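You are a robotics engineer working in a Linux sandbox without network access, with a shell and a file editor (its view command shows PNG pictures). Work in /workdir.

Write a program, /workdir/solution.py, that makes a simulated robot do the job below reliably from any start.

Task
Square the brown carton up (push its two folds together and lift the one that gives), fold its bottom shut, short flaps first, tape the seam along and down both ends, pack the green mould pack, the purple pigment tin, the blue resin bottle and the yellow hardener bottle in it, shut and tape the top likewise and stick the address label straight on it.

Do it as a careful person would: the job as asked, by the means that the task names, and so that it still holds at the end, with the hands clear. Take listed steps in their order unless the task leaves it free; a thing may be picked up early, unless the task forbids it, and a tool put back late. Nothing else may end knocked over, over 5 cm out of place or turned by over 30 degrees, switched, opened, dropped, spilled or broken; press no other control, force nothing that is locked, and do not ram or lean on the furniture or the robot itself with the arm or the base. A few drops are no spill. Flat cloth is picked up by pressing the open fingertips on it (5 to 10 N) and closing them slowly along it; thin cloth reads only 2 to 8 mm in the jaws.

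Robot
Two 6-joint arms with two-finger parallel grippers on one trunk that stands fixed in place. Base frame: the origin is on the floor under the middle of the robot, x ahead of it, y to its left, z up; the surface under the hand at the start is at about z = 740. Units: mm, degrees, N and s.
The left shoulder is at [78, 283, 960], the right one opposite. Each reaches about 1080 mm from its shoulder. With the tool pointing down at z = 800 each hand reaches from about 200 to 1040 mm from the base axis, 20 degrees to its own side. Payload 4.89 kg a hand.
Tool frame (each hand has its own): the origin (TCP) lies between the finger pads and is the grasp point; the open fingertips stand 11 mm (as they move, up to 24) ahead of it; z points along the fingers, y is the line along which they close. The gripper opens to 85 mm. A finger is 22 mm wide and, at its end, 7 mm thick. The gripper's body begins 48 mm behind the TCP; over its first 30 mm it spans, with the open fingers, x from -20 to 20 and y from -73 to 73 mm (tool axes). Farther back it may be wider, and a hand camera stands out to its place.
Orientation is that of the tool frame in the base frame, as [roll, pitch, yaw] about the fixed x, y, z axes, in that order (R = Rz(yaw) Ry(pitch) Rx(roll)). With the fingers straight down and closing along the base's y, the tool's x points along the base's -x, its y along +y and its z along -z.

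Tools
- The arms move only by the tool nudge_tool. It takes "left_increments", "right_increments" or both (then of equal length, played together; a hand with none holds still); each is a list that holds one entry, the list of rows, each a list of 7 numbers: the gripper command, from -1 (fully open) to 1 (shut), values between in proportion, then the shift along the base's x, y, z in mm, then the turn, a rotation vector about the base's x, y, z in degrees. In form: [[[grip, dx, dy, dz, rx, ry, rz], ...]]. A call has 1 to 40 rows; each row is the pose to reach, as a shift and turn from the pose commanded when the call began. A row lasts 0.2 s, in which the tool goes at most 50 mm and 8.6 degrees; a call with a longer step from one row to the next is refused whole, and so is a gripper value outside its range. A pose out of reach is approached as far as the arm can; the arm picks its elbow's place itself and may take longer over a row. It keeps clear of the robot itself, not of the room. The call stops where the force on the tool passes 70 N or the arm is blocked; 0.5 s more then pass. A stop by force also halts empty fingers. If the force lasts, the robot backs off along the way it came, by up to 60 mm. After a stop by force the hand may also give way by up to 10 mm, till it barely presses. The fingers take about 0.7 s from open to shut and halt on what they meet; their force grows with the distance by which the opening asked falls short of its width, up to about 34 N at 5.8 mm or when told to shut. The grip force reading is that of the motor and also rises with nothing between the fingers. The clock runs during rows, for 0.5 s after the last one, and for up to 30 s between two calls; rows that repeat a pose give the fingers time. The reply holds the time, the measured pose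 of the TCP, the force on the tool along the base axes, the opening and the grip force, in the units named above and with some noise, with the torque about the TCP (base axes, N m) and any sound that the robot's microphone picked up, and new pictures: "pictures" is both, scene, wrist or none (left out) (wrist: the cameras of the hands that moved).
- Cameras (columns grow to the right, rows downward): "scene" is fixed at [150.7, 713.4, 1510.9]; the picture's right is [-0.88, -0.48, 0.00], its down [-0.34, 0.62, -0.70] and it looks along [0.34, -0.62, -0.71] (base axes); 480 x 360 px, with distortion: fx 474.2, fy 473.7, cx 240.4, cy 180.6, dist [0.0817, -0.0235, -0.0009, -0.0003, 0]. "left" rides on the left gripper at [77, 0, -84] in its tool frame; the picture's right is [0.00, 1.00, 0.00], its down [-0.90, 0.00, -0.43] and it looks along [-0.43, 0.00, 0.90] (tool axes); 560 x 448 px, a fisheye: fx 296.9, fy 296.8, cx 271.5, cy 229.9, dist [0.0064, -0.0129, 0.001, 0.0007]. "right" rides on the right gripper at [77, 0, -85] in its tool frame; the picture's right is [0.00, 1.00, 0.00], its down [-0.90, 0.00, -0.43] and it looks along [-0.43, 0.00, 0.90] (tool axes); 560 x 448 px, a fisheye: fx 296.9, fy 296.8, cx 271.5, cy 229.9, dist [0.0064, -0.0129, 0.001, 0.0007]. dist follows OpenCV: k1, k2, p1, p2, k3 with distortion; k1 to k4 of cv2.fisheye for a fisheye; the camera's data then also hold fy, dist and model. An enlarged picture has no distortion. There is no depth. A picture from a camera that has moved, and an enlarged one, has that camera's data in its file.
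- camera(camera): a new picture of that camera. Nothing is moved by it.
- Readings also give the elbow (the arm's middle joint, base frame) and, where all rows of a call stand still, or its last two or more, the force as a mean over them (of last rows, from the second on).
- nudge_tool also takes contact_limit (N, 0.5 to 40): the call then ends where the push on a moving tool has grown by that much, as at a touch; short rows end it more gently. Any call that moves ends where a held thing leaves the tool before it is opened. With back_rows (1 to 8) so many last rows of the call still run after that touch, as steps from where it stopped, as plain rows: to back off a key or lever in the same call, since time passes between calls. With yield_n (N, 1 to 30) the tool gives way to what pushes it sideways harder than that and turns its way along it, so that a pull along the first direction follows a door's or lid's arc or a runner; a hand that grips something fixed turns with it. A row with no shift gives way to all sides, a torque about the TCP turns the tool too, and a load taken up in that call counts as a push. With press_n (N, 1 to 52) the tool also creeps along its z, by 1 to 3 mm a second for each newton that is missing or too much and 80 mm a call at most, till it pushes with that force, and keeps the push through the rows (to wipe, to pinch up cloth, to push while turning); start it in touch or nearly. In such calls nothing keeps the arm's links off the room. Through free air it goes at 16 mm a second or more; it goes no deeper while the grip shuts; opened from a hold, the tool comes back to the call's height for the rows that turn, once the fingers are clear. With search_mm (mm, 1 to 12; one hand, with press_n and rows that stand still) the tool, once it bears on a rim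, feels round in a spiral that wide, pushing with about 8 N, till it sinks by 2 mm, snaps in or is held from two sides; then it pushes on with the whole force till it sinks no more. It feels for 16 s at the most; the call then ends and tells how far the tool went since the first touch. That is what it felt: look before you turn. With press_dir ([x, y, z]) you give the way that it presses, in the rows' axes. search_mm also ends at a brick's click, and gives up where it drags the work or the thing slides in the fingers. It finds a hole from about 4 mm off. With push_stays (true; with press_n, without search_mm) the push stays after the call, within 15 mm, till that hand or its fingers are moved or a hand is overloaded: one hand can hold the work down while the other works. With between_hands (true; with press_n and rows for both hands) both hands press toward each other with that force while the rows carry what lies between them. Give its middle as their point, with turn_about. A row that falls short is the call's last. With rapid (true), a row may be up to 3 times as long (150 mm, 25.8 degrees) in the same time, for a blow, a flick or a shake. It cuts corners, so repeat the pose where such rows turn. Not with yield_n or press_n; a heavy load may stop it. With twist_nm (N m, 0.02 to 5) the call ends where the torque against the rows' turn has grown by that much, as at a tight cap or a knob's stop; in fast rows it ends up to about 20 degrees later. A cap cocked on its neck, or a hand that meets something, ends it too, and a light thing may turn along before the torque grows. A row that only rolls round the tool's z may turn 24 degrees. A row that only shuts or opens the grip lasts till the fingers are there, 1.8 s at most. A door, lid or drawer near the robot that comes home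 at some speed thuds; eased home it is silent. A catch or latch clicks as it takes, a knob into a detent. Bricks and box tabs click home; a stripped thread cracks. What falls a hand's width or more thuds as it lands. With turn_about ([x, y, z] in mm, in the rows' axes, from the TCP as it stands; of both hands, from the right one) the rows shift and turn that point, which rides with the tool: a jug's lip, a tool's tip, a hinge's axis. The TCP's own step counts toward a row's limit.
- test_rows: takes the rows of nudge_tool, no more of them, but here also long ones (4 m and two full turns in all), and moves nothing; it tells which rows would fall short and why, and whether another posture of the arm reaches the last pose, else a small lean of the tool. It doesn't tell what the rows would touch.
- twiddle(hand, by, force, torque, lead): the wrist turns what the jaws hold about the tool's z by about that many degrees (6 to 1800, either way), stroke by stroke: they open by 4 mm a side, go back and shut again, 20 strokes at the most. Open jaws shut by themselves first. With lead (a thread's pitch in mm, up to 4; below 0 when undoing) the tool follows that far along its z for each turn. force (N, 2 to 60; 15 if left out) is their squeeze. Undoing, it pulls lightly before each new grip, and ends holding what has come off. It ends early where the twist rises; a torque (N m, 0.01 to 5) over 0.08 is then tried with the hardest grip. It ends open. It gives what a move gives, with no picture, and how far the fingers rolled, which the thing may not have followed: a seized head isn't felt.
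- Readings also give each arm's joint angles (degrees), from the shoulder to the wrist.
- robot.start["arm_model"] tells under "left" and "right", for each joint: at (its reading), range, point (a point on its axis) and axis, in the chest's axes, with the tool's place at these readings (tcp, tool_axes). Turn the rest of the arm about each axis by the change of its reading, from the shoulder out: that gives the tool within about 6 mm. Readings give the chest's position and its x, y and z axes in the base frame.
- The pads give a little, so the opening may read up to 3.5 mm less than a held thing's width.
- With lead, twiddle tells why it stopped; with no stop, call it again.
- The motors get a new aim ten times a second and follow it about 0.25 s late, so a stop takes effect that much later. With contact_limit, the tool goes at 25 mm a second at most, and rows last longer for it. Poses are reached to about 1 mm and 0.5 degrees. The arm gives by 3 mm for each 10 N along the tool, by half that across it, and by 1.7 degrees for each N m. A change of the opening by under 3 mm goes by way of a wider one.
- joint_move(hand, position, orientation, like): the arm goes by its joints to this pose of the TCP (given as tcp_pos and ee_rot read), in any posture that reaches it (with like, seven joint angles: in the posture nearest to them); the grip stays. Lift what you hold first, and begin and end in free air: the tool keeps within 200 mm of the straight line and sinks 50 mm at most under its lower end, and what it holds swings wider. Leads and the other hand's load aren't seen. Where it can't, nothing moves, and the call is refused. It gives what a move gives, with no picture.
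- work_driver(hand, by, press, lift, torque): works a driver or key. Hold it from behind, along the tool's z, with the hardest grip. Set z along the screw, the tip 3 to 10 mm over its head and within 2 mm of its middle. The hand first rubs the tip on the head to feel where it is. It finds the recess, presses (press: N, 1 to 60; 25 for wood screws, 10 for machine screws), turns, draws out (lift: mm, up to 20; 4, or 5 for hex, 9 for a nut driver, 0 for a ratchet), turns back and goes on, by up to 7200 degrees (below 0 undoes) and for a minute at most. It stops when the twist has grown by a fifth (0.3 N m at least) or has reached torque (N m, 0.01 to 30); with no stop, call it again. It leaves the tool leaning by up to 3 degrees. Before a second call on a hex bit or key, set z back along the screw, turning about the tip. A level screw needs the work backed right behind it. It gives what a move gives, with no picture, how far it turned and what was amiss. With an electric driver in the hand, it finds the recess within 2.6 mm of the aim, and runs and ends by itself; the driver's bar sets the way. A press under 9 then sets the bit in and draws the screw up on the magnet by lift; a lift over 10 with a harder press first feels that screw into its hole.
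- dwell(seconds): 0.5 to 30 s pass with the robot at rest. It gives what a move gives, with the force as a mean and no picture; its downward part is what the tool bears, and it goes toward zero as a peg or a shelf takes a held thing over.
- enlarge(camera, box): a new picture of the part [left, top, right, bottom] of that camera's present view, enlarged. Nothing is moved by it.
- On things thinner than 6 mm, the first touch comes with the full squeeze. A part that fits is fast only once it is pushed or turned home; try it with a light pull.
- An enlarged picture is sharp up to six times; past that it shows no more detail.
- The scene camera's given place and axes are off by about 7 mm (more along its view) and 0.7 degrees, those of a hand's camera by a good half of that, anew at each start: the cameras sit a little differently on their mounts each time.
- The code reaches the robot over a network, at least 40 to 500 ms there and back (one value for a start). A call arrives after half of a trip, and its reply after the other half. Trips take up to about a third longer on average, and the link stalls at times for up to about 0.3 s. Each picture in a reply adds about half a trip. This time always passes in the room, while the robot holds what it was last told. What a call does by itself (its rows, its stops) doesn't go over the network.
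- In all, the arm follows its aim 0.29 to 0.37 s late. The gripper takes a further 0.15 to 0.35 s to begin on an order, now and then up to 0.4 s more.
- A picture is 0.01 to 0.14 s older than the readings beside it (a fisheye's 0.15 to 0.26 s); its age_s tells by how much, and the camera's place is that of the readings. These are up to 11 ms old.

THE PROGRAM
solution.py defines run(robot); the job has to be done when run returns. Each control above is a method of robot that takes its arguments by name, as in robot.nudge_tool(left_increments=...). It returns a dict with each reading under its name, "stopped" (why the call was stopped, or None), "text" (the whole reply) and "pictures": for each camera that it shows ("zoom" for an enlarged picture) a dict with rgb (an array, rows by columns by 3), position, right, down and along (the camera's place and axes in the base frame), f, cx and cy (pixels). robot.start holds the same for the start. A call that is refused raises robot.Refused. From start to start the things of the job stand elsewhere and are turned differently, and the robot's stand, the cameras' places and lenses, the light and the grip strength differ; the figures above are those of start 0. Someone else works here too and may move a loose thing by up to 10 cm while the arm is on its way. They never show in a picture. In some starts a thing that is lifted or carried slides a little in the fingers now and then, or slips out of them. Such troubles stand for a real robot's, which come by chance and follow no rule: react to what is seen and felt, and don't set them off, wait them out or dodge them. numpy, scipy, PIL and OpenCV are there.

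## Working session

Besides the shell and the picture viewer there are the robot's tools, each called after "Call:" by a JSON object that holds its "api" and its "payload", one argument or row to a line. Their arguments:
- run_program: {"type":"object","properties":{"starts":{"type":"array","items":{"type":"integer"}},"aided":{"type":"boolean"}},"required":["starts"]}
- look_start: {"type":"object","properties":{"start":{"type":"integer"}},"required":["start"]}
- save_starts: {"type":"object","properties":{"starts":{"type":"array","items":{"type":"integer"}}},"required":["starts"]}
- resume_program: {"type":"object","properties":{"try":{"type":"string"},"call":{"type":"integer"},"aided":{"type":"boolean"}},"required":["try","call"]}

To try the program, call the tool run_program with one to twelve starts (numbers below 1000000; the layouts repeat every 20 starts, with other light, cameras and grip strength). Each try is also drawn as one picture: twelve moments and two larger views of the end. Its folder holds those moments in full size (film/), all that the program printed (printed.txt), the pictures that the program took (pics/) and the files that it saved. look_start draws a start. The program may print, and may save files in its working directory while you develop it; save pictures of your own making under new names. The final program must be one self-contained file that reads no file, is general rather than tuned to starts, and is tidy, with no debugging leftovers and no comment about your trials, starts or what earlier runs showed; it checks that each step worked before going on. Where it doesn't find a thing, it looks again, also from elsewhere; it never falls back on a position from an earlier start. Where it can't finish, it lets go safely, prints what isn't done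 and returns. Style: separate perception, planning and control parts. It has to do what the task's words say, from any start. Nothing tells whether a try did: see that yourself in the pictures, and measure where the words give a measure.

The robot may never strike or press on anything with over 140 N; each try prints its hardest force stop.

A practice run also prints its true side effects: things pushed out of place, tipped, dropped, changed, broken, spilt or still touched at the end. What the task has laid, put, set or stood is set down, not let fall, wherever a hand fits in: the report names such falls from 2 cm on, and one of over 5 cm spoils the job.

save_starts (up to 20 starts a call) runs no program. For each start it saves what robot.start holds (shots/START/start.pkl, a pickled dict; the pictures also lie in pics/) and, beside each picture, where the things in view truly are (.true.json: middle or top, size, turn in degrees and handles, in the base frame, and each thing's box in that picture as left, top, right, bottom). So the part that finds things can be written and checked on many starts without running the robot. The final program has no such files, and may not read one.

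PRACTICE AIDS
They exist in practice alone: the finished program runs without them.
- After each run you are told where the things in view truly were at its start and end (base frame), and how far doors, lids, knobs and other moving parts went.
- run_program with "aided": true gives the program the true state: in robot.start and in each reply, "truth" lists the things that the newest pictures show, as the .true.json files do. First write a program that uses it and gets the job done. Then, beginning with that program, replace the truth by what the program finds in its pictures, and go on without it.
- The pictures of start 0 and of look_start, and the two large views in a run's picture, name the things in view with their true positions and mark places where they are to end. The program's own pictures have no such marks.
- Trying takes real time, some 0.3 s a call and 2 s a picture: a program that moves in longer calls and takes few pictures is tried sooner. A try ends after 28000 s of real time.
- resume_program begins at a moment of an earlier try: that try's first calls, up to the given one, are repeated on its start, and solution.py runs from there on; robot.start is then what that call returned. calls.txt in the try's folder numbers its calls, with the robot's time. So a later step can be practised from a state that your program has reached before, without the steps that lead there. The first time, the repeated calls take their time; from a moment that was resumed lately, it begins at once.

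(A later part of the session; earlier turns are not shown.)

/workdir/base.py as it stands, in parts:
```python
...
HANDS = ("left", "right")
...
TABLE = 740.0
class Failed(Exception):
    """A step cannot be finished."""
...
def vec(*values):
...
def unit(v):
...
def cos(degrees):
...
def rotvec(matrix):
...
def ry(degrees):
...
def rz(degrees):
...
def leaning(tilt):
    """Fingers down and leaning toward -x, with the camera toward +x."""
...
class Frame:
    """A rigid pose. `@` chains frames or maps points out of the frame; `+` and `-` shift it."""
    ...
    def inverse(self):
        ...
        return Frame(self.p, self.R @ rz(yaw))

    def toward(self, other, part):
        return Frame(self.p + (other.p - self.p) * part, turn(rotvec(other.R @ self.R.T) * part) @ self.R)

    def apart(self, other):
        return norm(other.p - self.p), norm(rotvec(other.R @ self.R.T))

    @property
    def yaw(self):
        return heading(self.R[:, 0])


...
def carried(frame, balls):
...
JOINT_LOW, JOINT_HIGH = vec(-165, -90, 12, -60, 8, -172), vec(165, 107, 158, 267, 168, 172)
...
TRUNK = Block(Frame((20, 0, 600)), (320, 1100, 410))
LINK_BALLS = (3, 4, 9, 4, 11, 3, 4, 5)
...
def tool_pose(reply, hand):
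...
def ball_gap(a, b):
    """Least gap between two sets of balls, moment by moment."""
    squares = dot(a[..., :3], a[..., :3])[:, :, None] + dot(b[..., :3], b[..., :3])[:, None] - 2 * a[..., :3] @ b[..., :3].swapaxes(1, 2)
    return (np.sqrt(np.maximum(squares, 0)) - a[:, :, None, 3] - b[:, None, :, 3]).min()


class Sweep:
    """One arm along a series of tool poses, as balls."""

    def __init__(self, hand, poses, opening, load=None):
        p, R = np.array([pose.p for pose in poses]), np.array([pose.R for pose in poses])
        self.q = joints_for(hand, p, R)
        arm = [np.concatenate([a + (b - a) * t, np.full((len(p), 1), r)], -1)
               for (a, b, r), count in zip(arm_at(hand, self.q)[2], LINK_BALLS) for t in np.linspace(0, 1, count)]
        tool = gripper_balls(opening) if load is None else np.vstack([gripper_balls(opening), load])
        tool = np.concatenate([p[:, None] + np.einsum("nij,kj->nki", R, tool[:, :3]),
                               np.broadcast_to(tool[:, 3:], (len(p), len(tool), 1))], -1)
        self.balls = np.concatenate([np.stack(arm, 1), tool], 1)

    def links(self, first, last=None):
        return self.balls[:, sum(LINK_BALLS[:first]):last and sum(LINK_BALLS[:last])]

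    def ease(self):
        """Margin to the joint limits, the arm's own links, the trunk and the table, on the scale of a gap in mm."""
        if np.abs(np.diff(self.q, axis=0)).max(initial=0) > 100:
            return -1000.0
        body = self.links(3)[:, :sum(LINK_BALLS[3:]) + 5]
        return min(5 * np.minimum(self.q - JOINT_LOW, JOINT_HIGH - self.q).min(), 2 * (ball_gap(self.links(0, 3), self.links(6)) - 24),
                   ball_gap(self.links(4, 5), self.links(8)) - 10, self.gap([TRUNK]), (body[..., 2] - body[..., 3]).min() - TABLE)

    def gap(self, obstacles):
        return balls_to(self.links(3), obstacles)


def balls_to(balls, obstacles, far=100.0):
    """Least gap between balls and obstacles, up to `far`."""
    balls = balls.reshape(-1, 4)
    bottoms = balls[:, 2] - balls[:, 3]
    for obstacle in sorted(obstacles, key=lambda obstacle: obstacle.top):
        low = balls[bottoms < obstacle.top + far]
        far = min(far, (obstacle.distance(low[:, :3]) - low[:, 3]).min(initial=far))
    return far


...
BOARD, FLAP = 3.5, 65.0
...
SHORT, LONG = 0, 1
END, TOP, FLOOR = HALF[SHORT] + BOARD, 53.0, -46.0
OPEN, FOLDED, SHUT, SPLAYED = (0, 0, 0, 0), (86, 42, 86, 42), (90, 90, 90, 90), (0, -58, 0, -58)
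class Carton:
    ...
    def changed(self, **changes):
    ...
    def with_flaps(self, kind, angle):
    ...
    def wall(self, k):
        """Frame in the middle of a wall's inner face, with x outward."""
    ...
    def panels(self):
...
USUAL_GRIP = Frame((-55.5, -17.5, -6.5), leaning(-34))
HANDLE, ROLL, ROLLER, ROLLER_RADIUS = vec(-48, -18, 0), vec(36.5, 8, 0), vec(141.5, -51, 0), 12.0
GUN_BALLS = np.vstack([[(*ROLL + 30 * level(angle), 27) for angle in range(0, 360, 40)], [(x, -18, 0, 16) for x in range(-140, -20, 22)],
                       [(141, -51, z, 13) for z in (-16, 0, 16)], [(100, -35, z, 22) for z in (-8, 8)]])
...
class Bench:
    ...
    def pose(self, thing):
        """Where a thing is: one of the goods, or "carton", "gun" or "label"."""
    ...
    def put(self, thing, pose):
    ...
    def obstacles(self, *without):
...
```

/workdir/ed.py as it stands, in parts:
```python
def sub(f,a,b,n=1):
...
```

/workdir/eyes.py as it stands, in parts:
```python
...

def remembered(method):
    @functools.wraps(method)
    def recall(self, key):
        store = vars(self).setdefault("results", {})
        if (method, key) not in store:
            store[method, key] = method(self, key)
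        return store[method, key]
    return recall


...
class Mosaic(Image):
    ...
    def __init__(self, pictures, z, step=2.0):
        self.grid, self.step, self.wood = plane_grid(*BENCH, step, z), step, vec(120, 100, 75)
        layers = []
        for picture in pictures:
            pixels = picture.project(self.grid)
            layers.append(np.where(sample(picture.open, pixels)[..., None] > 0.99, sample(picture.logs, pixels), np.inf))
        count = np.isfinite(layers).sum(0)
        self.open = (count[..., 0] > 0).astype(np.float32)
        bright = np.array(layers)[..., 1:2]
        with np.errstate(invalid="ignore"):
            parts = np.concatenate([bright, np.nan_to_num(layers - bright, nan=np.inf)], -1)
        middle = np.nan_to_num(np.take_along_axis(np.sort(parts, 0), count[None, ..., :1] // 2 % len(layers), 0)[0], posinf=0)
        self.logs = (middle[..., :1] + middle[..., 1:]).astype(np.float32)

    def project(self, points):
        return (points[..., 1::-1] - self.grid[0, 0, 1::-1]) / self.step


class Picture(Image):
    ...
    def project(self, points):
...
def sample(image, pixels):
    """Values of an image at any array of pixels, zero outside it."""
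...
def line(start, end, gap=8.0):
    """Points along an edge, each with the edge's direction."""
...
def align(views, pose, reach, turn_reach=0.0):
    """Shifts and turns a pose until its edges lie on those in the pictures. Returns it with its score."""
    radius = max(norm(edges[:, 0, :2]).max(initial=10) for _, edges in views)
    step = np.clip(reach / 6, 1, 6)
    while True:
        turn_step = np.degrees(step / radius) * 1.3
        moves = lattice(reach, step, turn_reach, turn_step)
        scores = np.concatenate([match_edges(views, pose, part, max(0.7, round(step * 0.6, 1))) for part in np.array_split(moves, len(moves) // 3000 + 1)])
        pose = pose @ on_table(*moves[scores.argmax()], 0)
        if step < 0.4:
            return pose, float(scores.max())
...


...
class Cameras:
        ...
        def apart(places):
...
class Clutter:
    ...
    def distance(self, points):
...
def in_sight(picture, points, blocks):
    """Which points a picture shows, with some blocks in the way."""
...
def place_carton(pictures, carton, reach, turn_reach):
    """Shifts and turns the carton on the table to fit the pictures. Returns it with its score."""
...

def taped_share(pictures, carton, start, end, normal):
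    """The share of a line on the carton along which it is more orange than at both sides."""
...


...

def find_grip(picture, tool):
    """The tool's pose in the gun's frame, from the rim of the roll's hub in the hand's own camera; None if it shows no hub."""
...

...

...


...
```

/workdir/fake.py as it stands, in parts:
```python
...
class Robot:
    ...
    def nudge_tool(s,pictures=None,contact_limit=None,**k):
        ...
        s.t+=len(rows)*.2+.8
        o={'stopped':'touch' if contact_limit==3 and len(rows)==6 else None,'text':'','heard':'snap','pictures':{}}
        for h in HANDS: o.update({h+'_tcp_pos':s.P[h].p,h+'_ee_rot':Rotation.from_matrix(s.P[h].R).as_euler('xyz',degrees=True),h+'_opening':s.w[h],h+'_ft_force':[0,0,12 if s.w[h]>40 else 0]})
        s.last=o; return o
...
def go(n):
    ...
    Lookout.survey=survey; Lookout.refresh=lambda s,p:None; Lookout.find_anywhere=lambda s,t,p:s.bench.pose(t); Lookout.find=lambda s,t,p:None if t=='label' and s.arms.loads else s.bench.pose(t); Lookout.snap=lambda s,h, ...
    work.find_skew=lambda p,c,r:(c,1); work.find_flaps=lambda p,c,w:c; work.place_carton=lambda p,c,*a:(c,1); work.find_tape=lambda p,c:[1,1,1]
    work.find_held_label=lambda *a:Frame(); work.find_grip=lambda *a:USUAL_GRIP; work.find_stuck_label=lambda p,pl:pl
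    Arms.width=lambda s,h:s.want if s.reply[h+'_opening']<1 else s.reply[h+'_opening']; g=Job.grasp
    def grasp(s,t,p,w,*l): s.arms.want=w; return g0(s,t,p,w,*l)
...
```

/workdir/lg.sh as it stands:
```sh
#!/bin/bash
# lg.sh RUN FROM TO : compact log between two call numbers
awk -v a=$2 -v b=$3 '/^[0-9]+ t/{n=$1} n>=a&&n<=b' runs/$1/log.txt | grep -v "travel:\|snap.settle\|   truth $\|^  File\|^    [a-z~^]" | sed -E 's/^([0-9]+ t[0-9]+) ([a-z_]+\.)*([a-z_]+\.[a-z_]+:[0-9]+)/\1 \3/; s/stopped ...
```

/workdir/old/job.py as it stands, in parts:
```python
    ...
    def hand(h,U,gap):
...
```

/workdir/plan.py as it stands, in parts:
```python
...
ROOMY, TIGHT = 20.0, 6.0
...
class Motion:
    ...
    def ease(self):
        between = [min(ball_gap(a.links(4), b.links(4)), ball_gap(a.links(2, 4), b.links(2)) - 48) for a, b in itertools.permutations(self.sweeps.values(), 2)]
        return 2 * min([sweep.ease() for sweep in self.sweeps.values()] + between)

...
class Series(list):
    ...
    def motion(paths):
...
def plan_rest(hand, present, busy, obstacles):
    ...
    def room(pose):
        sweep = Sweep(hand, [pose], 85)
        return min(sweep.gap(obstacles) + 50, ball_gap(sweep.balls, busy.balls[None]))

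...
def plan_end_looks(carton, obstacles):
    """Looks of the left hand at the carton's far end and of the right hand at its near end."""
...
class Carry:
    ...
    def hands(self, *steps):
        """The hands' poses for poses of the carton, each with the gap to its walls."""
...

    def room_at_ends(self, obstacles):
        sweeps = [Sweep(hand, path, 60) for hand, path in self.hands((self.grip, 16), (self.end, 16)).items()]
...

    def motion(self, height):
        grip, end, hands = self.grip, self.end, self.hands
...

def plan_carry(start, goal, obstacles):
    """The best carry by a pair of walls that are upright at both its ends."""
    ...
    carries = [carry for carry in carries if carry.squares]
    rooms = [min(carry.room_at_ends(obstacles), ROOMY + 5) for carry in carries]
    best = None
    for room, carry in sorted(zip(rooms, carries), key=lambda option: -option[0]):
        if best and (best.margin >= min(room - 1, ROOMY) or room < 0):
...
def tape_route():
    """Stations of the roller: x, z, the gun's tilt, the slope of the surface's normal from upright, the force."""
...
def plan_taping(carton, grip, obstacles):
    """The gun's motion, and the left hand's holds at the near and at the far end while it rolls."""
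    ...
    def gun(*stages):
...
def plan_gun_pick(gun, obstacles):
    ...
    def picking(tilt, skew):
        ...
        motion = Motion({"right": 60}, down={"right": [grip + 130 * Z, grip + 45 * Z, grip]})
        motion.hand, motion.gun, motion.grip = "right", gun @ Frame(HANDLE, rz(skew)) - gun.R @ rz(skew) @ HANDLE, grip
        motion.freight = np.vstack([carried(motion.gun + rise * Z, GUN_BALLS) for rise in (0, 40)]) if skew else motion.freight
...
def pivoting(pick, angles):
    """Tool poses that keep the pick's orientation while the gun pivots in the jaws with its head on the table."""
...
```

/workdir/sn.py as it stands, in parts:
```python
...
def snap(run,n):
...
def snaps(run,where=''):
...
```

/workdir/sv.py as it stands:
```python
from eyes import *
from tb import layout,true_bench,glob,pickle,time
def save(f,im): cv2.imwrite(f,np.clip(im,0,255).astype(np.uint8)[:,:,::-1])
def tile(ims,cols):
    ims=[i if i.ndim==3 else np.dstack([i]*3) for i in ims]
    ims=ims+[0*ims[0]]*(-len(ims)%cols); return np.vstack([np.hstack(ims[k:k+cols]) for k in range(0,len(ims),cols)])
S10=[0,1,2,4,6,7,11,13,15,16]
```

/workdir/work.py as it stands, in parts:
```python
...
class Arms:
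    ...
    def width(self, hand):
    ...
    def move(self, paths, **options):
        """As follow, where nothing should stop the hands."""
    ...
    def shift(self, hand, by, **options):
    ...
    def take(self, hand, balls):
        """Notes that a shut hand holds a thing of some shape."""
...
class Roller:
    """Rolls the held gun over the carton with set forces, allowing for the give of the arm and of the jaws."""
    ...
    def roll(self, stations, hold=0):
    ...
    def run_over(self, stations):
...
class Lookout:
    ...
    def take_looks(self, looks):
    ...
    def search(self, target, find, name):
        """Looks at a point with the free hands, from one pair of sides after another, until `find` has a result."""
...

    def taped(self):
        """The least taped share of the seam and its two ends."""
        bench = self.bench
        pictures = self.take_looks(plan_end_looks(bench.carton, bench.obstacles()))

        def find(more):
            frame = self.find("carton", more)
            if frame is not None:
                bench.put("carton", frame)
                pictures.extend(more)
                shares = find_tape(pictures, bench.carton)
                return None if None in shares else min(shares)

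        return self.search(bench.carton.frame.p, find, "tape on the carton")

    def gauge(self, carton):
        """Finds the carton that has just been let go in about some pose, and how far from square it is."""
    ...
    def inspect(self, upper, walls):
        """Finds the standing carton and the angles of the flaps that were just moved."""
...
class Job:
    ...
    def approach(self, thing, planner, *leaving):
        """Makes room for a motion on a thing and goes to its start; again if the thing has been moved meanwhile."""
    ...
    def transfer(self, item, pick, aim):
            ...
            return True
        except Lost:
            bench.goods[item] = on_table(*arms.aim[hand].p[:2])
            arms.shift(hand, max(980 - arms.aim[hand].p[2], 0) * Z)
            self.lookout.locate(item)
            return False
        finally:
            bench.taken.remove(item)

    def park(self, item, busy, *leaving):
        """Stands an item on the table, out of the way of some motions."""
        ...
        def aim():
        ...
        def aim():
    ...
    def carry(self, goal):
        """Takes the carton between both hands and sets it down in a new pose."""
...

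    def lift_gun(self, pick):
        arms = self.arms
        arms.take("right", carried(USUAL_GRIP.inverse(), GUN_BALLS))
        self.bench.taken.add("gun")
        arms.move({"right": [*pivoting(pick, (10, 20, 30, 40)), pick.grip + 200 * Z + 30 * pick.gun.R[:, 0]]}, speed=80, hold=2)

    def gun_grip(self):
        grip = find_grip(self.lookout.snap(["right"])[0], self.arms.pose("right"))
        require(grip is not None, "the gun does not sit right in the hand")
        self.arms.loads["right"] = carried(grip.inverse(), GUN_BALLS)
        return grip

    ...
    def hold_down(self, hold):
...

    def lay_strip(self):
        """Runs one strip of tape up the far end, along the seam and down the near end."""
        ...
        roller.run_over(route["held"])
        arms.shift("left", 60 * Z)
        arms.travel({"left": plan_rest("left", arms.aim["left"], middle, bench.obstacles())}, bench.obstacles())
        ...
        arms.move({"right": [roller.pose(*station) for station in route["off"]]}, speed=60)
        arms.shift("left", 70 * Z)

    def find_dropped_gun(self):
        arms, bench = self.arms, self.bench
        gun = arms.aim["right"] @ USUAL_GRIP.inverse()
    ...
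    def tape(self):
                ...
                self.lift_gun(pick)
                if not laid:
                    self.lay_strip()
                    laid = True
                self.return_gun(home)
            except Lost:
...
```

View /workdir/v/a.png

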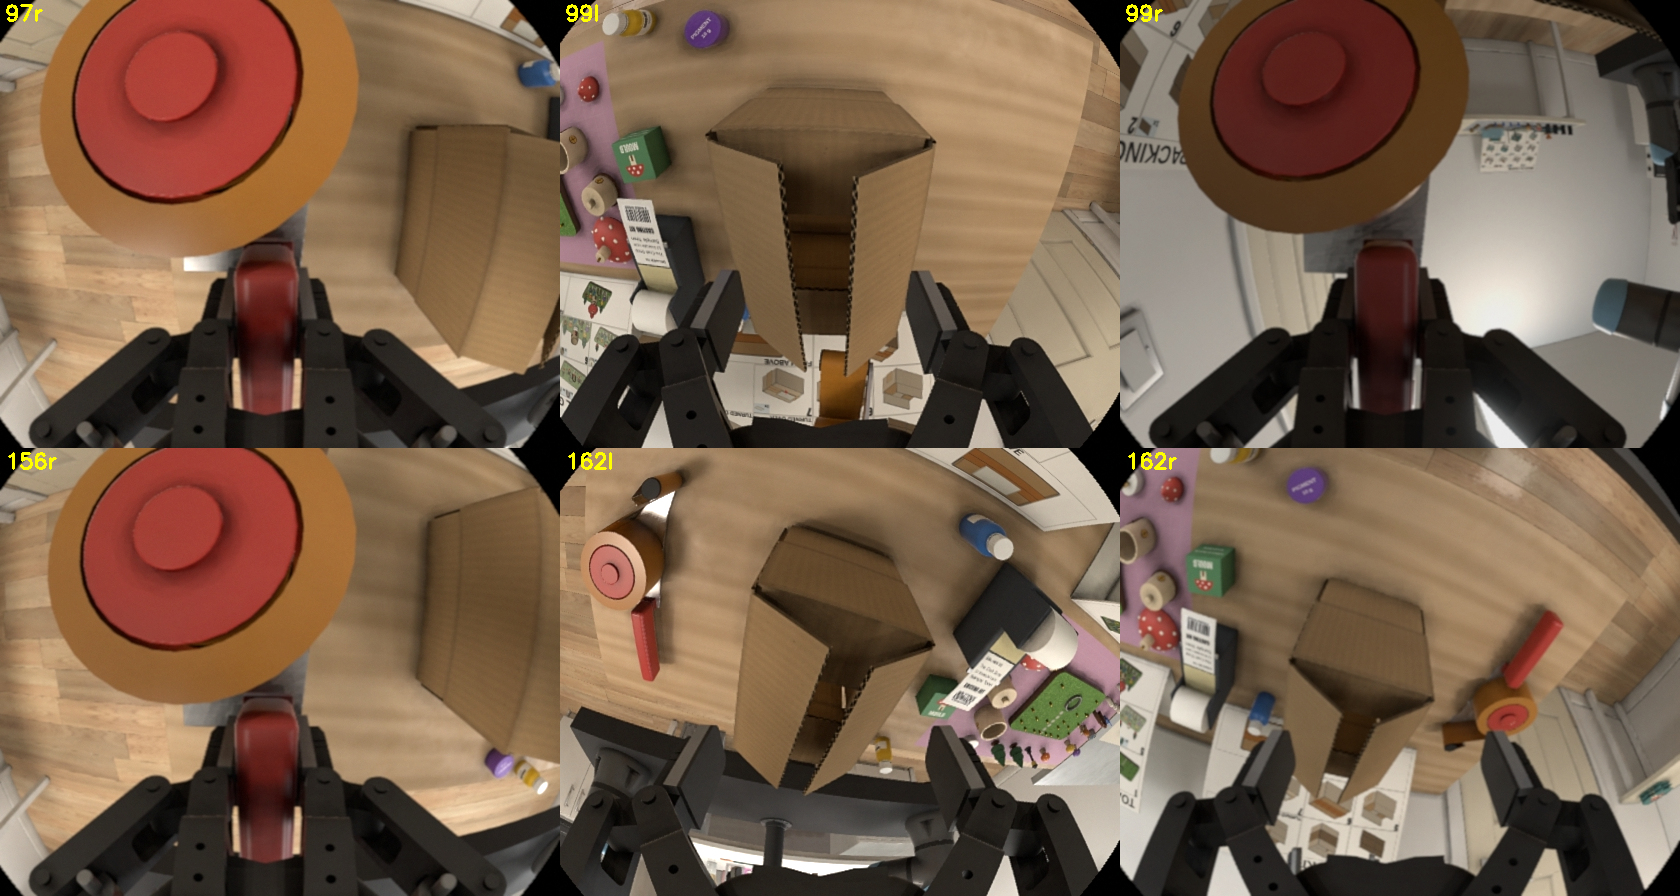

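```bash
cd /workdir; cat > t2.py <<'EOF'
from sn import *
for run,n in snaps('04[4-7]*','tape'):
    S=snap(run,n)
    if 'right' in (S['loads'] or {}) and 'label' not in S['step']:
        p=[p for p in S['pics'] if p.hand=='right']
        if not p: continue
        tool=tool_pose(S['reply'],'right'); g=find_grip(p[0],tool); t=S['T'].get('red tape gun',{})
        print(run,n,S['where'][-32:],'force',S['reply']['right_grasp_force'],'open',S['reply']['right_opening'],g and '%s %.1f'%(g.p,rotvec(g.R@leaning(0).T)[1]),'true tilt',t.get('tilt'),g and t and 'err %s'%((tool@g.inverse()).p-t['centre']))
EOF
python3 t2.py; ./lg.sh 047_start31 126 180 170 | grep -v "place_c"
```

```text
044_start16 79 y_strip.gun_grip.snap.settle:154 force 24.6 open 22.2 [-54.98 -18.15  -6.34] -34.0 true tilt 26 err [-0.73  0.1  -0.5 ]
044_start16 128 urn_gun.gun_grip.snap.settle:154 force 24.8 open 22.2 [-56.53 -16.59  -5.78] -32.7 true tilt 25 err [ 0.89  0.31 -1.59]
044_start16 147 y_strip.gun_grip.snap.settle:154 force 24.7 open 21.9 [-54.36 -17.92  -4.76] -35.1 true tilt 20 err [-0.04  0.61 -0.69]
044_start16 149 snap.settle:154 force 25.1 open 21.9 None true tilt 18 None
044_start3 107 y_strip.gun_grip.snap.settle:154 force 25.5 open 21.9 [-55.49 -20.18  -5.29] -33.0 true tilt 25 err [-1.35  2.46 -0.92]
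044_start3 161 urn_gun.gun_grip.snap.settle:154 force 25.8 open 21.7 [-57.09 -17.65  -5.37] -31.7 true tilt 25 err [-0.73  0.88 -1.62]
044_start3 180 y_strip.gun_grip.snap.settle:154 force 25.4 open 22.1 [-54.28 -19.53  -5.6 ] -33.8 true tilt 19 err [-1.09  1.38 -0.3 ]
044_start3 227 urn_gun.gun_grip.snap.settle:154 force 26.1 open 22.1 [-55.57 -17.55  -5.87] -31.6 true tilt 18 err [-0.2   0.42 -0.86]
044_start3 246 y_strip.gun_grip.snap.settle:154 force 26.2 open 21.8 [-55.45 -19.58  -3.1 ] -38.8 true tilt 24 err [-1.62  1.5  -0.49]
044_start3 295 urn_gun.gun_grip.snap.settle:154 force 25.8 open 21.7 [-55.99 -17.75  -4.15] -38.1 true tilt 23 err [-1.15  0.44  0.56]
045_start16 92 y_strip.gun_grip.snap.settle:161 force 24.9 open 21.9 [-55.07 -18.09  -6.04] -34.5 true tilt 26 err [-0.09  0.56 -1.06]
045_start16 94 pproach.in_place.snap.settle:161 force 25.2 open 21.9 [-54.94 -19.95  -5.31] -34.0 true tilt 90 err [ 2.79  0.93 -0.92]
045_start16 140 urn_gun.gun_grip.snap.settle:161 force 24.5 open 22.1 [-55.88 -16.93  -5.49] -33.1 true tilt 26 err [ 0.67  0.21 -1.62]
045_start2 119 y_strip.gun_grip.snap.settle:161 force 32.0 open 21.9 [-54.34 -19.85  -5.58] -34.5 true tilt 20 err [ 0.3   2.69 -0.65]
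045_start2 121 pproach.in_place.snap.settle:161 force 31.5 open 21.9 [-53.84 -19.32  -4.36] -34.1 true tilt 90 err [ 1.62  1.22 -0.64]
045_start2 165 urn_gun.gun_grip.snap.settle:161 force 32.0 open 21.9 [-54.82 -18.55  -5.56] -33.7 true tilt 19 err [ 0.63  1.55 -0.19]
045_start3 114 y_strip.gun_grip.snap.settle:161 force 25.6 open 22.3 [-54.93 -19.59  -6.89] -32.4 true tilt 25 err [-1.01  1.66 -0.04]
045_start3 116 pproach.in_place.snap.settle:161 force 25.6 open 22.3 [-56.16 -18.23  -5.52] -32.2 true tilt 90 err [ 1.03  2.2  -0.04]
045_start3 162 urn_gun.gun_grip.snap.settle:161 force 25.7 open 22.1 [-56.26 -18.09  -5.82] -31.2 true tilt 24 err [-1.06  0.6  -1.02]
046_start0 140 y_strip.gun_grip.snap.settle:179 force 34.1 open 22.1 [-54.08 -19.45  -5.69] -35.5 true tilt 21 err [ 0.59  2.   -0.99]
046_start0 142 pproach.in_place.snap.settle:179 force 33.8 open 22.1 [-53.06 -20.35  -5.17] -35.5 true tilt 90 err [2.69 0.49 0.19]
046_start0 185 snap.settle:179 force 33.8 open 22.1 [-54.64 -18.18  -6.04] -34.5 true tilt 31 err [1.05 1.52 0.23]
046_start1 130 y_strip.gun_grip.snap.settle:179 force 29.7 open 21.9 [-52.74 -19.41  -4.34] -37.2 true tilt 22 err [-0.96  1.77  0.33]
046_start1 132 pproach.in_place.snap.settle:179 force 29.6 open 21.9 [-53.51 -17.7   -4.08] -37.3 true tilt 90 err [0.99 0.65 0.42]
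046_start1 178 urn_gun.gun_grip.snap.settle:179 force 30.6 open 22.0 [-53.49 -18.13  -5.27] -36.8 true tilt 21 err [-1.11  1.59  0.57]
046_start2 119 y_strip.gun_grip.snap.settle:179 force 31.9 open 21.8 [-55.38 -19.95  -5.22] -36.0 true tilt 21 err [-0.17  2.87 -0.53]
046_start2 121 pproach.in_place.snap.settle:179 force 31.4 open 21.8 [-55.33 -19.69  -4.08] -35.9 true tilt 90 err [ 1.62  1.29 -0.24]
046_start2 168 urn_gun.gun_grip.snap.settle:179 force 31.9 open 21.8 [-56.41 -18.56  -5.3 ] -35.2 true tilt 20 err [ 0.21  1.69 -0.01]
046_start2 298 y_strip.gun_grip.snap.settle:179 force 31.6 open 21.8 [-57.47 -20.48  -5.29] -33.4 true tilt 18 err [ 0.67  3.22 -0.69]
046_start2 300 pproach.in_place.snap.settle:179 force 31.8 open 21.8 [-57.29 -20.18  -3.98] -33.4 true tilt 90 err [ 2.39  1.34 -0.09]
046_start2 345 urn_gun.gun_grip.snap.settle:179 force 31.6 open 21.8 [-58.34 -18.52  -5.79] -34.2 true tilt 20 err [ 0.61  1.82 -0.4 ]
046_start3 113 y_strip.gun_grip.snap.settle:179 force 26.0 open 22.1 [-54.32 -20.01  -5.11] -34.0 true tilt 26 err [-1.95  2.45 -0.79]
046_start3 115 pproach.in_place.snap.settle:179 force 25.8 open 22.1 [-55.41 -18.66  -4.32] -34.1 true tilt 90 err [ 1.31  2.15 -0.21]
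046_start3 166 urn_gun.gun_grip.snap.settle:179 force 26.4 open 22.2 [-55.6  -18.58  -4.92] -32.8 true tilt 26 err [-0.86  0.99 -1.4 ]
046_start3 296 y_strip.gun_grip.snap.settle:179 force 26.1 open 21.8 [-51.8  -19.23  -5.06] -36.4 true tilt 21 err [-1.09  1.49 -0.73]
046_start3 298 pproach.in_place.snap.settle:179 force 25.7 open 21.8 [-53.32 -17.62  -3.94] -36.0 true tilt 90 err [0.34 1.67 0.16]
046_start3 342 urn_gun.gun_grip.snap.settle:179 force 25.9 open 21.8 [-53.28 -18.49  -4.6 ] -34.6 true tilt 21 err [-0.58  1.79 -0.17]
047_start31 117 y_strip.gun_grip.snap.settle:197 force 20.9 open 22.0 [-48.93 -18.35  -1.89] -40.3 true tilt 13 err [-2.09 -0.46 -0.62]
047_start31 121 pproach.in_place.snap.settle:197 force 21.0 open 22.0 [-49.66 -17.64  -2.74] -40.7 true tilt 90 err [ 0.61 -0.18  0.6 ]
047_start31 166 urn_gun.gun_grip.snap.settle:197 force 20.7 open 22.1 [-49.35 -18.07  -1.61] -39.9 true tilt 12 err [-1.6  -0.53 -0.4 ]
047_start35 97 y_strip.gun_grip.snap.settle:197 force 37.1 open 21.8 [-46.7  -19.09  -2.76] -16.4 true tilt 7 err [-2.08  1.51  1.61]
047_start35 99 pproach.in_place.snap.settle:197 force 37.1 open 21.8 [-51.97 -17.02  -3.52] -23.8 true tilt 97 err [ 0.33 -0.73  0.01]
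047_start35 156 urn_gun.gun_grip.snap.settle:197 force 36.1 open 22.1 [-45.15 -18.52  -3.21] -20.0 true tilt 12 err [-2.14  1.11  1.33]
126 t454 lay_strip.hold_down:648 l[506 25 931]e[0.7 -1.1 5.1] F[-0.8 0.9 12.8] o44.9 
127 t456 tape.lay_strip:684 r[739 33 1040]e[-0.3 0.8 -1.3] F[0.1 0. -4.2] o22.0 
128 t460 bear.roll:165 r[717 34 1044]e[-0.2 1.5 0.9] F[4.3 0.4 -4.2] o22.5 
129 t463 bear.roll:165 r[717 33 1055]e[0.3 1.3 -0.3] F[4. -0.5 -4.5] o22.5 HEARD rip 
130 t466 bear.roll:165 r[716 32 1068]e[-0.2 0.5 0.9] F[4.7 -0.2 -4.4] o22.5 HEARD rip 
131 t469 bear.roll:165 r[716 33 1079]e[-0.1 0.6 -0. ] F[4.7 -0.2 -4.5] o22.5 
132 t472 lay_strip.roll:652 r[712 32 1108]e[-1.3 0. 0.6] F[0.3 -0.5 -3.9] o21.7 HEARD rip 
133 t475 bear.roll:165 r[704 33 1109]e[-1.1 0.7 2.9] F[1.4 0.3 3.8] o21.7 HEARD rip 
134 t479 bear.roll:165 r[672 32 1112]e[-0.4 0.1 2.7] F[0.9 -0.1 4.8] o21.7 HEARD rip 
135 t483 bear.roll:165 r[637 32 1114]e[-1.2 1.3 2.5] F[0.7 -0.1 3. ] o21.7 HEARD rip 
136 t486 bear.roll:165 r[604 30 1115]e[-0.6 -0.2 2.7] F[1.2 0.3 4.7] o21.7 HEARD rip 
137 t489 lay_strip.shift:654 l[507 24 950] F[-0.5 0.7 -0.1] o43.7 STOP 2l held thing l
138 t490 lay_strip.shift:654 l[506 27 985]e[0.5 1.2 -1.1] F[-0.9 0.2 -0.2] o43.7 
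139 t494 tape.lay_strip.travel.<genexpr>:127 l[481 331 1101]e[1.3 0.8 1.2] F[0.4 0.8 -0.1] o43.7 
140 t498 bear.roll:165 r[566 28 1114]e[-0.6 -1.4 3.1] F[0.6 -0. 1.3] o21.7 HEARD rip 
141 t500 bear.roll:165 r[566 28 1114]e[-0.6 -1.5 4. ] F[0.3 -0. 2.2] o21.7 
142 t503 bear.roll:165 r[567 29 1114]e[-0.3 -0.4 4.4] F[-0.1 -0.6 5.2] o21.7 
143 t507 bear.roll:165 r[530 27 1110]e[-0.3 -1.7 4.1] F[0.6 0.6 5. ] o21.7 HEARD rip 
144 t511 bear.roll:165 r[492 27 1104]e[0.5 -0.8 4.3] F[-0.1 -0.6 3.4] o21.7 HEARD rip 
145 t515 bear.roll:165 r[453 27 1095]e[-0.8 0. 4.9] F[0.6 -0.2 3.2] o21.7 HEARD rip 
146 t519 bear.roll:165 r[413 25 1081]e[-0.3 -1.4 4.5] F[0.7 -0.1 3.7] o21.7 HEARD rip 
147 t523 bear.roll:165 r[376 24 1065]e[0.2 -1.2 3.9] F[0. -0.7 3.4] o21.7 HEARD rip 
148 t527 bear.roll:165 r[341 25 1049]e[-0.2 -0.3 3.4] F[0.2 -0.3 0.8] o21.7 HEARD rip, rip 
149 t530 tape.lay_strip.travel.<genexpr>:127 l[625 28 981]e[1. -0.1 -2.5] F[0.3 0.1 -0.6] o43.7 
150 t532 lay_strip.settle:658 l[626 29 981]e[1.1 0.5 -2.3] F[-0.4 -0.1 -0.2] o43.7 
151 t535 lay_strip.hold_down:659 l[625 28 935]e[0.2 -0.1 -0.7] F[0.7 -0.3 -0.2] o43.7 
152 t538 lay_strip.hold_down:659 l[624 29 930]e[-0.3 0. 3.7] F[1.1 -0.3 8.1] o43.9 
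153 t540 press.shift:78 l[624 28 930]e[-0.2 -0.4 4.7] F[-1.7 0.6 10.1] o44.5 
154 t545 lay_strip.roll:660 r[304 24 1020]e[-1.3 0.4 3.5] F[0.9 0.4 -3.6] o21.7 
155 t548 bear.roll:165 r[313 24 1023]e[-2.3 -0.2 2.8] F[-4.7 0.3 -3. ] o22.3 HEARD rip 
156 t551 bear.roll:165 r[313 24 1015]e[-2.9 -0.2 3.9] F[-4.9 -0.1 -2.5] o22.3 
157 t553 bear.roll:165 r[314 24 1007]e[-2.5 0.1 4.4] F[-5.9 -0.1 -2.2] o22.3 
158 t556 bear.roll:165 r[313 25 996]e[-2.5 0.5 2.7] F[-3.3 -0.2 -3.2] o22.3 HEARD rip 
159 t559 bear.roll:165 r[314 24 987]e[-3.2 -0.6 2.4] F[-6. 0.4 -2.1] o22.3 
160 t562 cut.roll:179 r[333 24 1003]e[-1.4 -0.2 1.2] F[-2.7 0.4 -4.4] o22.3 
161 t566 cut.roll:179 r[350 26 1016]e[-1.3 1. 2.4] F[-2.1 0.1 -4.9] o22.3 
162 t569 cut.roll:179 r[367 25 1026]e[-2.4 -0.5 3.1] F[-5.5 0.8 -2.6] o22.9 HEARD snap 
163 t574 tape.lay_strip:684 r[303 24 1084]e[-1.1 0.4 2.1] F[0.5 0.4 -4.5] o22.2 
164 t576 lay_strip.shift:664 l[622 27 994]e[-2.4 -1.7 -1. ] F[-0.2 -1.1 0.4] o43.6 
165 t581 go_to.go_to.travel.<genexpr>:127 l[452 483 1098]e[1.6 3.1 -2.4] F[0.5 -0.6 0. ] o43.6 r[455 191 945]e[-2.9 -1.2 5.8] F[1.4 -0.4 -3.3] o22.1 
 ** moved red tape gun [766.0, 34.0, 1051.0] -> [485.0, 234.0, 936.0] yaw 177.0 35.0 tilt 12
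 truth C[566. 91. 856.] y-178 t90 babofl=90 bawa=93 frbofl=90 lebofl=92 ribofl=94 riwa=87
 find_grip [-49.4 -18.1 -1.6] -39.9
167 t586 tape.return_gun:686 r[469 198 837]e[0.2 -2. 0.1] F[0.4 0.8 -3.6] o22.1 
168 t590 tape.return_gun:686 r[457 192 773]e[-0.4 0.2 3.6] F[0.1 -0.2 -1.8] o22.1 
169 t593 release.grip:89 r[457 192 772]e[-0.5 0.3 3. ] F[-0.2 -0.1 -0.5] o60.0 
170 t596 return_gun.shift:634 r[454 194 902]e[-3.9 1.8 2.9] F[0.1 -0.5 -0.3] o60.0 
171 t603 take_looks.go_to.travel.<genexpr>:127 l[700 44 1023]e[2.3 0.8 0. ] F[0. 0. 0.8] o85.0 r[428 12 1027]e[-2.5 -0.1 3.9] F[0.8 -0.7 -0.1] o84.7 
 truth C[566. 91. 856.] y-178 t90 babofl=90 bawa=93 frbofl=90 lebofl=92 lewa=87 ribofl=94 riwa=87
173 t609 take_looks.go_to.travel.<genexpr>:127 l[637 131 1094]e[-0.8 -1.4 -0.1] F[0.5 0.1 0.6] o85.0 r[492 -76 1096]e[0.4 1. 2.4] F[-2.2 0. -0.3] o84.7 
 truth C[566. 91. 856.] y-178 t90 babofl=90 batofl=1 bawa=93 frbofl=90 lebofl=92 lewa=87 ribofl=94 riwa=87
 find carton got-true [-1.2 1.1] -0.4 | known-true [-1.7 3.1] -0.8 | got-known [0.5 -2. ] 0.5 0.9s
 find_tape [np.float64(1.0), None, None]
175 t617 take_looks.go_to.travel.<genexpr>:127 l[490 131 1093]e[-1. -0.6 -0.8] F[0.3 0. 0.4] o85.0 r[639 -77 1096]e[1.4 -0. 1.5] F[-0.1 0.6 0.1] o84.7 
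 truth C[566. 91. 856.] y-178 t90 babofl=90 batofl=1 bawa=93 frbofl=90 lebofl=92 lewa=87 ribofl=94 riwa=87
 find carton got-true [0.3 1.4] 0.2 | known-true [-1.2 1.1] -0.4 | got-known [1.5 0.2] 0.6 0.9s
 find_tape [np.float64(1.0), None, None]
177 t624 take_looks.go_to.travel.<genexpr>:127 l[561 155 1093]e[-3.4 0.3 -0.8] F[-0.3 -0.1 0. ] o85.0 r[565 -101 1093]e[0.9 -0.2 -0.9] F[-0.5 -0.5 0.2] o84.7 
 truth C[566. 91. 856.] y-178 t90 babofl=90 batofl=1 bawa=93 frbofl=90 lebofl=92 lewa=87 ribofl=94 riwa=87
 find carton got-true [-1.9 1.4] -0.7 | known-true [0.3 1.4] 0.2 | got-known [-2.2 0. ] -0.9 0.8s
 find_tape [np.float64(1.0), None, None]
FAILED tape its bottom Failed('no picture shows the tape on the carton') Traceback (most recent call last):
 ~~~~^^
 ~~~~~~~~~~~~~~~~~~^^
 ~~~~~~~~~~~^^^^^^^^^^^^^^^^^^^^^^^^^^^^^^^^^^^^^^^^^^^^^^^^^^
base.Failed: no picture shows the tape on the carton

 truth C[566. 91. 856.] y-178 t90 babofl=90 batofl=1 bawa=93 frbofl=90 lebofl=92 lewa=87 ribofl=94 riwa=87
180 t633 let_go.rise:107 l[561 155 1093]e[-1.3 0.1 -0.3] F[0.1 0. 0.4] o85.0 r[565 -100 1093]e[0.3 -0.1 -0.2] F[-0. -0.2 -0.2] o84.7 
```

```bash
cd /workdir; for r in 046_start2 046_start3 047_start31 047_start35; do echo $r; ls -l --time-style=+%T runs/$r/state*.pkl runs/$r/log.txt runs/$r/film.png | awk '{print $6,$7}' | sort | sed 's/runs.*\///' | tr '\n' ' '; echo; done; ls runs/047_start31; head -c 600 runs/047_start20/printed.txt
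```

```text
046_start2
00:00:00 film.png 05:52:41 state1.pkl 05:53:57 state2.pkl 05:56:09 state3.pkl 05:57:39 state4.pkl 06:01:58 state5.pkl 06:03:05 state6.pkl 06:03:29 state7.pkl 06:04:17 state8.pkl 06:05:08 state9.pkl 06:05:55 state10.pkl 06:06:45 state11.pkl 06:08:31 state12.pkl 06:12:59 state13.pkl 06:15:03 log.txt 
046_start3
00:00:00 film.png 05:52:21 state1.pkl 05:54:10 state2.pkl 05:56:22 state3.pkl 05:58:01 state4.pkl 06:02:35 state5.pkl 06:03:39 state6.pkl 06:04:07 state7.pkl 06:05:00 state8.pkl 06:05:53 state9.pkl 06:06:41 state10.pkl 06:07:31 state11.pkl 06:09:15 state12.pkl 06:14:01 state13.pkl 06:16:13 log.txt 
047_start31
00:00:00 film.png 06:58:13 state1.pkl 06:59:54 state2.pkl 07:02:14 state3.pkl 07:04:41 state4.pkl 07:13:19 log.txt 
047_start35
00:00:00 film.png 06:54:36 state1.pkl 06:57:13 state2.pkl 07:00:52 state3.pkl 07:03:18 state4.pkl 07:12:06 log.txt 
calls.txt
film
film.png
log.txt
pics
printed.txt
snaps
solution.py
state1.pkl
state2.pkl
state3.pkl
state4.pkl
```

```bash
cd /workdir; cat > e1.py <<'EOF'
from ed import *
sub('base.py','''- b[:, None, :, 3]).min()''','''- b[:, None, :, 3]).min((1, 2))''')
between('base.py','    def ease(self):','def balls_to(','''    def ease(self):
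        """Margins to the joint limits, the arm's own links, the trunk and the table, on the scale of a gap in mm."""
        body = self.links(3)[:, :sum(LINK_BALLS[3:]) + 5]
        return np.min([5 * np.minimum(self.q - JOINT_LOW, JOINT_HIGH - self.q).min(1), 2 * (ball_gap(self.links(0, 3), self.links(6)) - 24),
                       ball_gap(self.links(4, 5), self.links(8)) - 10, self.gaps([TRUNK]), (body[..., 2] - body[..., 3]).min(1) - TABLE], 0)

    @property
    def jumps(self):
        return np.abs(np.diff(self.q, axis=0)).max(initial=0) > 100

    def gaps(self, obstacles, far=60.0):
        """Least gaps to obstacles, up to `far`."""
        balls = self.links(3)
        gaps, bottoms = np.full(balls.shape[:2], far), balls[..., 2] - balls[..., 3]
        for obstacle in obstacles:
            low = bottoms < obstacle.top + far
            gaps[low] = np.minimum(gaps[low], obstacle.distance(balls[low, :3]) - balls[low, 3])
        return gaps.min(1)


''')
sub('base.py','"""One arm along a series of tool poses, as balls."""','"""One arm in a series of tool poses, as balls. Its measures have a value for each pose."""')
between('plan.py','        between = [min(ball_gap','    @property\n    def balls','''        sweeps = self.sweeps.values()
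        if any(sweep.jumps for sweep in sweeps):
            return -1000.0
        between = [np.minimum(ball_gap(a.links(4), b.links(4)), ball_gap(a.links(2, 4), b.links(2)) - 48) for a, b in itertools.permutations(sweeps, 2)]
        return 2 * np.min([sweep.ease() for sweep in sweeps] + between)

''')
sub('plan.py','return min(sweep.gap(obstacles) + 50, ball_gap(sweep.balls, busy.balls[None]))','return min(sweep.gaps(obstacles)[0] + 50, ball_gap(sweep.balls, busy.balls[None])[0])')
between('plan.py','    def room_at_ends(','    def motion(self, height)','')
sub('plan.py','''def plan_carry(start, goal, obstacles):''','''def room_at_ends(carries, obstacles):
    """For each of some carries, the room that the hands have where they take hold and where they let go."""
    ends = [carry.hands((carry.grip, 16), (carry.end, 16)) for carry in carries]
    sweeps = [Sweep(hand, [pose for end in ends for pose in end[hand]], 60) for hand in HANDS]
    return np.min([np.minimum(2 * sweep.ease(), sweep.gaps(obstacles, ROOMY + 5)) for sweep in sweeps], 0).reshape(-1, 2).min(1)


def plan_carry(start, goal, obstacles):''')
sub('plan.py','''    rooms = [min(carry.room_at_ends(obstacles), ROOMY + 5) for carry in carries]
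''','')
sub('plan.py','sorted(zip(rooms, carries)','sorted(zip(room_at_ends(carries, obstacles), carries)')
# memory
sub('eyes.py','''def remembered(method):
    @functools''','''def remembered(method):
    """Keeps an object's latest few results of a method."""
    @functools''')
sub('eyes.py','''        if (method, key) not in store:
            store[method, key] = method(self, key)
        return store[method, key]
''','''        result = store[method, key] = store.pop((method, key)) if (method, key) in store else method(self, key)
        if len(store) > 4:
            del store[next(iter(store))]
        return result
''')
between('eyes.py','        layers = []\n','    def project(self, points):\n        return (points[..., 1::-1]','''        layers = np.full((len(pictures), *self.grid.shape), np.inf, np.float32)
        for layer, picture in zip(layers, pictures):
            pixels = picture.project(self.grid)
            shown, logs = sample(picture.open, pixels) > 0.99, sample(picture.logs, pixels)
            layer[shown] = (logs - logs[..., 1:2] * (1, 0, 1))[shown]
        count = np.isfinite(layers[..., :1]).sum(0)
        layers.sort(0)
        middle = np.nan_to_num(np.take_along_axis(layers, count[None] // 2 % len(layers), 0)[0], posinf=0)
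        self.open, self.logs = (count[..., 0] > 0).astype(np.float32), (middle + middle[..., 1:2] * (1, 0, 1)).astype(np.float32)

''')
sub('eyes.py','len(moves) // 3000 + 1','len(moves) // 400 + 1')
# tape check
between('eyes.py','def taped_share(','def find_grip(','''def taped_share(pictures, carton, face, start, end):
    """The share of a line on a face of the carton (x outward) along which it is more orange than at both sides."""
    points = line((0, 0, start), (0, 0, end), 4)[:, 0]
    lanes = [face @ (points + y * Y) for y in (-10, 10, -48, 48)]
    tints = np.full((len(pictures), len(points)), np.nan)
    for tint, picture in zip(tints, pictures):
        shown = np.all([in_sight(picture, lane, carton.panels()) for lane in lanes], 0)
        shown &= unit(picture.frame.p - lanes[0]) @ face.R[:, 0] > cos(76)
        warmth = [sample(picture.logs, picture.project(lane)) @ vec(1, 0, -1) for lane in lanes]
        tint[shown] = (np.min(warmth[:2], 0) - np.max(warmth[2:], 0))[shown]
    seen = np.isfinite(tints).any(0)
    return (np.nanmax(tints[:, seen], 0) > 0.15).mean() if seen.mean() > 0.5 else None


def find_tape(pictures, carton):
    """The taped shares of the seam and of its two ends; None for one that no picture shows."""
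    ends = [(carton.wall(k) @ Frame(BOARD * X), TOP - 8, TOP - 42) for k in (0, 2)]
    return [taped_share(pictures, carton, *strip) for strip in [(carton.frame @ Frame((TOP + 1) * Z, ry(-90)), -90, 90), *ends]]


''')
between('work.py','    def taped(self):','    def gauge(','''    def taped(self):
        """Whether there is tape all along the seam and down its two ends."""
        bench = self.bench
        pictures = self.take_looks(plan_end_looks(bench.carton, bench.obstacles()))

        def find(more):
            frame = self.find("carton", more)
            if frame is not None:
                bench.put("carton", frame)
                pictures.extend(more)
                shares = find_tape(pictures, bench.carton)
                return False if any(share < 0.8 for share in shares if share is not None) else None if None in shares else True

        return self.search(bench.carton.frame.p, find, "tape on the carton")

''')
between('work.py','    def lift_gun(','    def gun_grip(','''    def lift_gun(self, pick):
        """Lifts the handle in a soft grip, in which the gun swings down until it rests against the hand."""
        arms = self.arms
        arms.grip("right", arms.width("right") - 5.8 * 21 / max(arms.reply["right_grasp_force"], 10))
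        arms.take("right", carried(USUAL_GRIP.inverse(), GUN_BALLS))
        self.bench.taken.add("gun")
        arms.move({"right": pivoting(pick, np.linspace(0, 48 - pick.tilt, 5)[1:])}, speed=80, hold=4)
        arms.grip("right", 0)
        arms.move({"right": [pick.grip + 200 * Z + 30 * pick.gun.R[:, 0]]}, speed=80, hold=2)

''')
sub('plan.py','''        motion.hand, motion.gun, motion.grip = "right", gun @''','''        motion.hand, motion.tilt, motion.grip = "right", tilt, grip
        motion.gun = gun @''')
sub('plan.py','- gun.R @ rz(skew) @ HANDLE, grip','- gun.R @ rz(skew) @ HANDLE')
between('work.py','    def lay_strip(self):','        arms.shift("left", 60 * Z)','''    def aim_gun(self):
        """Brings the gun and the left hand over the carton. Returns their plan and how the gun sits in the hand."""
        bench, grip = self.bench, self.gun_grip()
        for _ in range(3):
            plan = self.approach("carton", lambda obstacles: plan_taping(bench.carton, grip, obstacles))
            seen = self.gun_grip()
            if max(seen.apart(grip)) < 3.5:
                return plan, grip
            grip = seen
        raise Failed("the gun does not stay still in the hand")

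    def lay_strip(self):
        """Runs one strip of tape up the far end, along the seam and down the near end. Returns whether the tape took."""
        arms, bench, route = self.arms, self.bench, tape_route()
        (first, middle, last), grip = self.aim_gun()
        roller = Roller(arms, bench.carton, grip)
        self.hold_down(first.hold)
        arms.move({"right": [roller.pose(*route["near"][1])]})
        arms.heard = ""
        roller.run_over(route["up"])
        roller.roll(route["corner"])
        roller.run_over(route["held"][:1])
        if "rip" not in arms.heard:
            arms.move({hand: [pose + 70 * Z] for hand, pose in arms.aim.items()}, speed=60)
            return False
        bench.carton = bench.carton.changed(upper=SHUT)
        roller.run_over(route["held"][1:])
''')
sub('work.py','''        arms.shift("left", 70 * Z)

''','''        arms.shift("left", 70 * Z)
        return True

''')
sub('work.py','''                if not laid:
                    self.lay_strip()
                    laid = True
''','''                laid = laid or self.lay_strip()
''')
sub('work.py','''            except Lost:
                self.find_dropped_gun()
                continue
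            laid = self.lookout.taped() > 0.8
            if laid:
                return
''','''            except Lost:
                self.find_dropped_gun()
            else:
                laid = laid and self.lookout.taped()
                if laid:
                    return
            if not laid:
                self.lookout.inspect(bench.carton.with_flaps(LONG, 62).upper, (1, 3))
''')
sub('fake.py',"h+'_opening':s.w[h],","h+'_opening':s.w[h],h+'_grasp_force':30,")
sub('fake.py',"'heard':'snap'","'heard':'snap rip'")
sub('fake.py',"work.find_flaps=lambda p,c,w:c","work.find_flaps=lambda p,c,w:c")
sub('fake.py',"s.want if s.reply[h+'_opening']<1 else","s.want if s.reply[h+'_opening']<(20 if s.want==22 and h=='right' else 1) else")
EOF
python3 e1.py; grep -n "gap(\|\.ease()" tb.py plan.py work.py; export OMP_NUM_THREADS=1; python3 t2.py | tail -4; cat > t3.py <<'EOF'
from sn import *
for run,a,b in (('047_start31',172,174),('047_start35',162,164),('046_start3',170,172),('046_start2',349,351)):
    try: A,B=snap(run,a),snap(run,b)
    except Exception as e: print(run,e); continue
    c=place_carton(B['pics'],B['bench']['carton'],60,9)[0]; print(run,A['where'],c.skew,find_tape(A['pics']+B['pics'],c))
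EOF
python3 t3.py; (timeout 500 python3 -m cProfile -s cumtime fake.py 13 2>&1 | head -36 | cut -c1-170 > v/f1.txt &); timeout 500 python3 -m cProfile -s cumtime fake.py 7 2>&1 | head -36 | cut -c1-170; cat v/f1.txt
```

```text
tb.py:28:        o.append('%s lim%.0f(j%d@%d/%d) self%.0f fore%.0f trunk%.0f table%.0f'%(h[0],5*lim.min(),k[1],k[0],len(lim),2*(ball_gap(s.links(0,3),s.links(6))-24),ball_gap(s.links(4,5),s.links(8))-10,s.gap([TRUNK]),(body[...,2]-body[...,3]).min()-750))
tb.py:29:    if len(m.sweeps)==2: o.append('mutual%.0f'%ball_gap(*[s.balls for s in m.sweeps.values()]))
plan.py:41:        between = [np.minimum(ball_gap(a.links(4), b.links(4)), ball_gap(a.links(2, 4), b.links(2)) - 48) for a, b in itertools.permutations(sweeps, 2)]
plan.py:42:        return 2 * np.min([sweep.ease() for sweep in sweeps] + between)
plan.py:144:        return min(sweep.gaps(obstacles)[0] + 50, ball_gap(sweep.balls, busy.balls[None])[0])
plan.py:321:    return np.min([np.minimum(2 * sweep.ease(), sweep.gaps(obstacles, ROOMY + 5)) for sweep in sweeps], 0).reshape(-1, 2).min(1)
find_item 386 now 310 t 33.7
Mosaic 386 now 310 t 34.8
bench 386 now 311 t 35.6
freed 386 now 271 t 35.6
047_start31 taped.take_looks.snap.settle:197 2 [np.float64(1.0), np.float64(1.0), np.float64(1.0)]
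047_start35 taped.take_looks.snap.settle:197 2 [np.float64(0.37777777777777777), np.float64(0.0), np.float64(0.0)]
046_start3 [Errno 2] No such file or directory: '/workdir/runs/046_start3/snaps/170.pkl'
046_start2 [Errno 2] No such file or directory: '/workdir/runs/046_start2/snaps/349.pkl'
7 465,5,-15 465,5,-30 sim 764 calls 347 pics 88 cpu 61 gr21 | ca16 | ca15 ca24 | ca26 ca45 | gu21 ca34 | ca30 ca33 | ca45 | gr22 | pu44 | bl20 | ye30 | ca26 ca15 | gu45 c
         17128954 function calls (17030842 primitive calls) in 62.063 seconds

   Ordered by: cumulative time

   ncalls  tottime  percall  cumtime  percall filename:lineno(function)
    531/1    0.007    0.000   62.191   62.191 {built-in method builtins.exec}
        1    0.000    0.000   62.191   62.191 fake.py:1(<module>)
        1    0.000    0.000   61.354   61.354 fake.py:32(go)
  984/187    0.085    0.000   57.471    0.307 base.py:150(best_of)
        1    0.000    0.000   52.686   52.686 work.py:338(prepare)
      937    0.010    0.000   34.928    0.037 plan.py:52(roomiest)
        1    0.001    0.001   32.630   32.630 plan.py:709(plan_spots)
        2    0.002    0.001   32.629   16.314 plan.py:680(plan_spot)
     3014    0.019    0.000   31.381    0.010 plan.py:48(room)
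      165    0.015    0.000   31.061    0.188 plan.py:684(room)
     2797    0.005    0.000   30.334    0.011 plan.py:53(<lambda>)
11630/8599    0.057    0.000   27.990    0.003 functools.py:1009(__get__)
     3030    0.241    0.000   27.761    0.009 plan.py:36(ease)
     3033    0.071    0.000   18.612    0.006 plan.py:31(sweeps)
     8804    2.346    0.000   17.806    0.002 base.py:312(balls_to)
      169    0.005    0.000   17.481    0.103 plan.py:461(plan_taping)
      163    0.004    0.000   16.815    0.103 plan.py:662(<lambda>)
    26/25    0.001    0.000   16.638    0.666 work.py:388(clear)
        1    0.000    0.000   16.600   16.600 work.py:428(park)
        1    0.001    0.001   16.336   16.336 plan.py:575(plan_parking)
      338    0.002    0.000   16.269    0.048 plan.py:474(best_hold)
    99109    6.025    0.000   16.024    0.000 base.py:170(distance)
     6724    0.044    0.000   15.993    0.002 plan.py:583(room)
     6033    3.060    0.001   13.853    0.002 base.py:279(__init__)
      156    0.027    0.000    9.675    0.062 plan.py:324(plan_carry)
       17    0.000    0.000    9.573    0.563 plan.py:339(plan_carries)
   821311    9.538    0.000    9.538    0.000 {method 'reduce' of 'numpy.ufunc' objects}
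       74    0.012    0.000    9.405    0.127 plan.py:341(carries)
    19037    5.670    0.000    7.433    0.000 base.py:270(ball_gap)
       15    0.000    0.000    6.693    0.446 plan.py:370(plan_turning_over)
```

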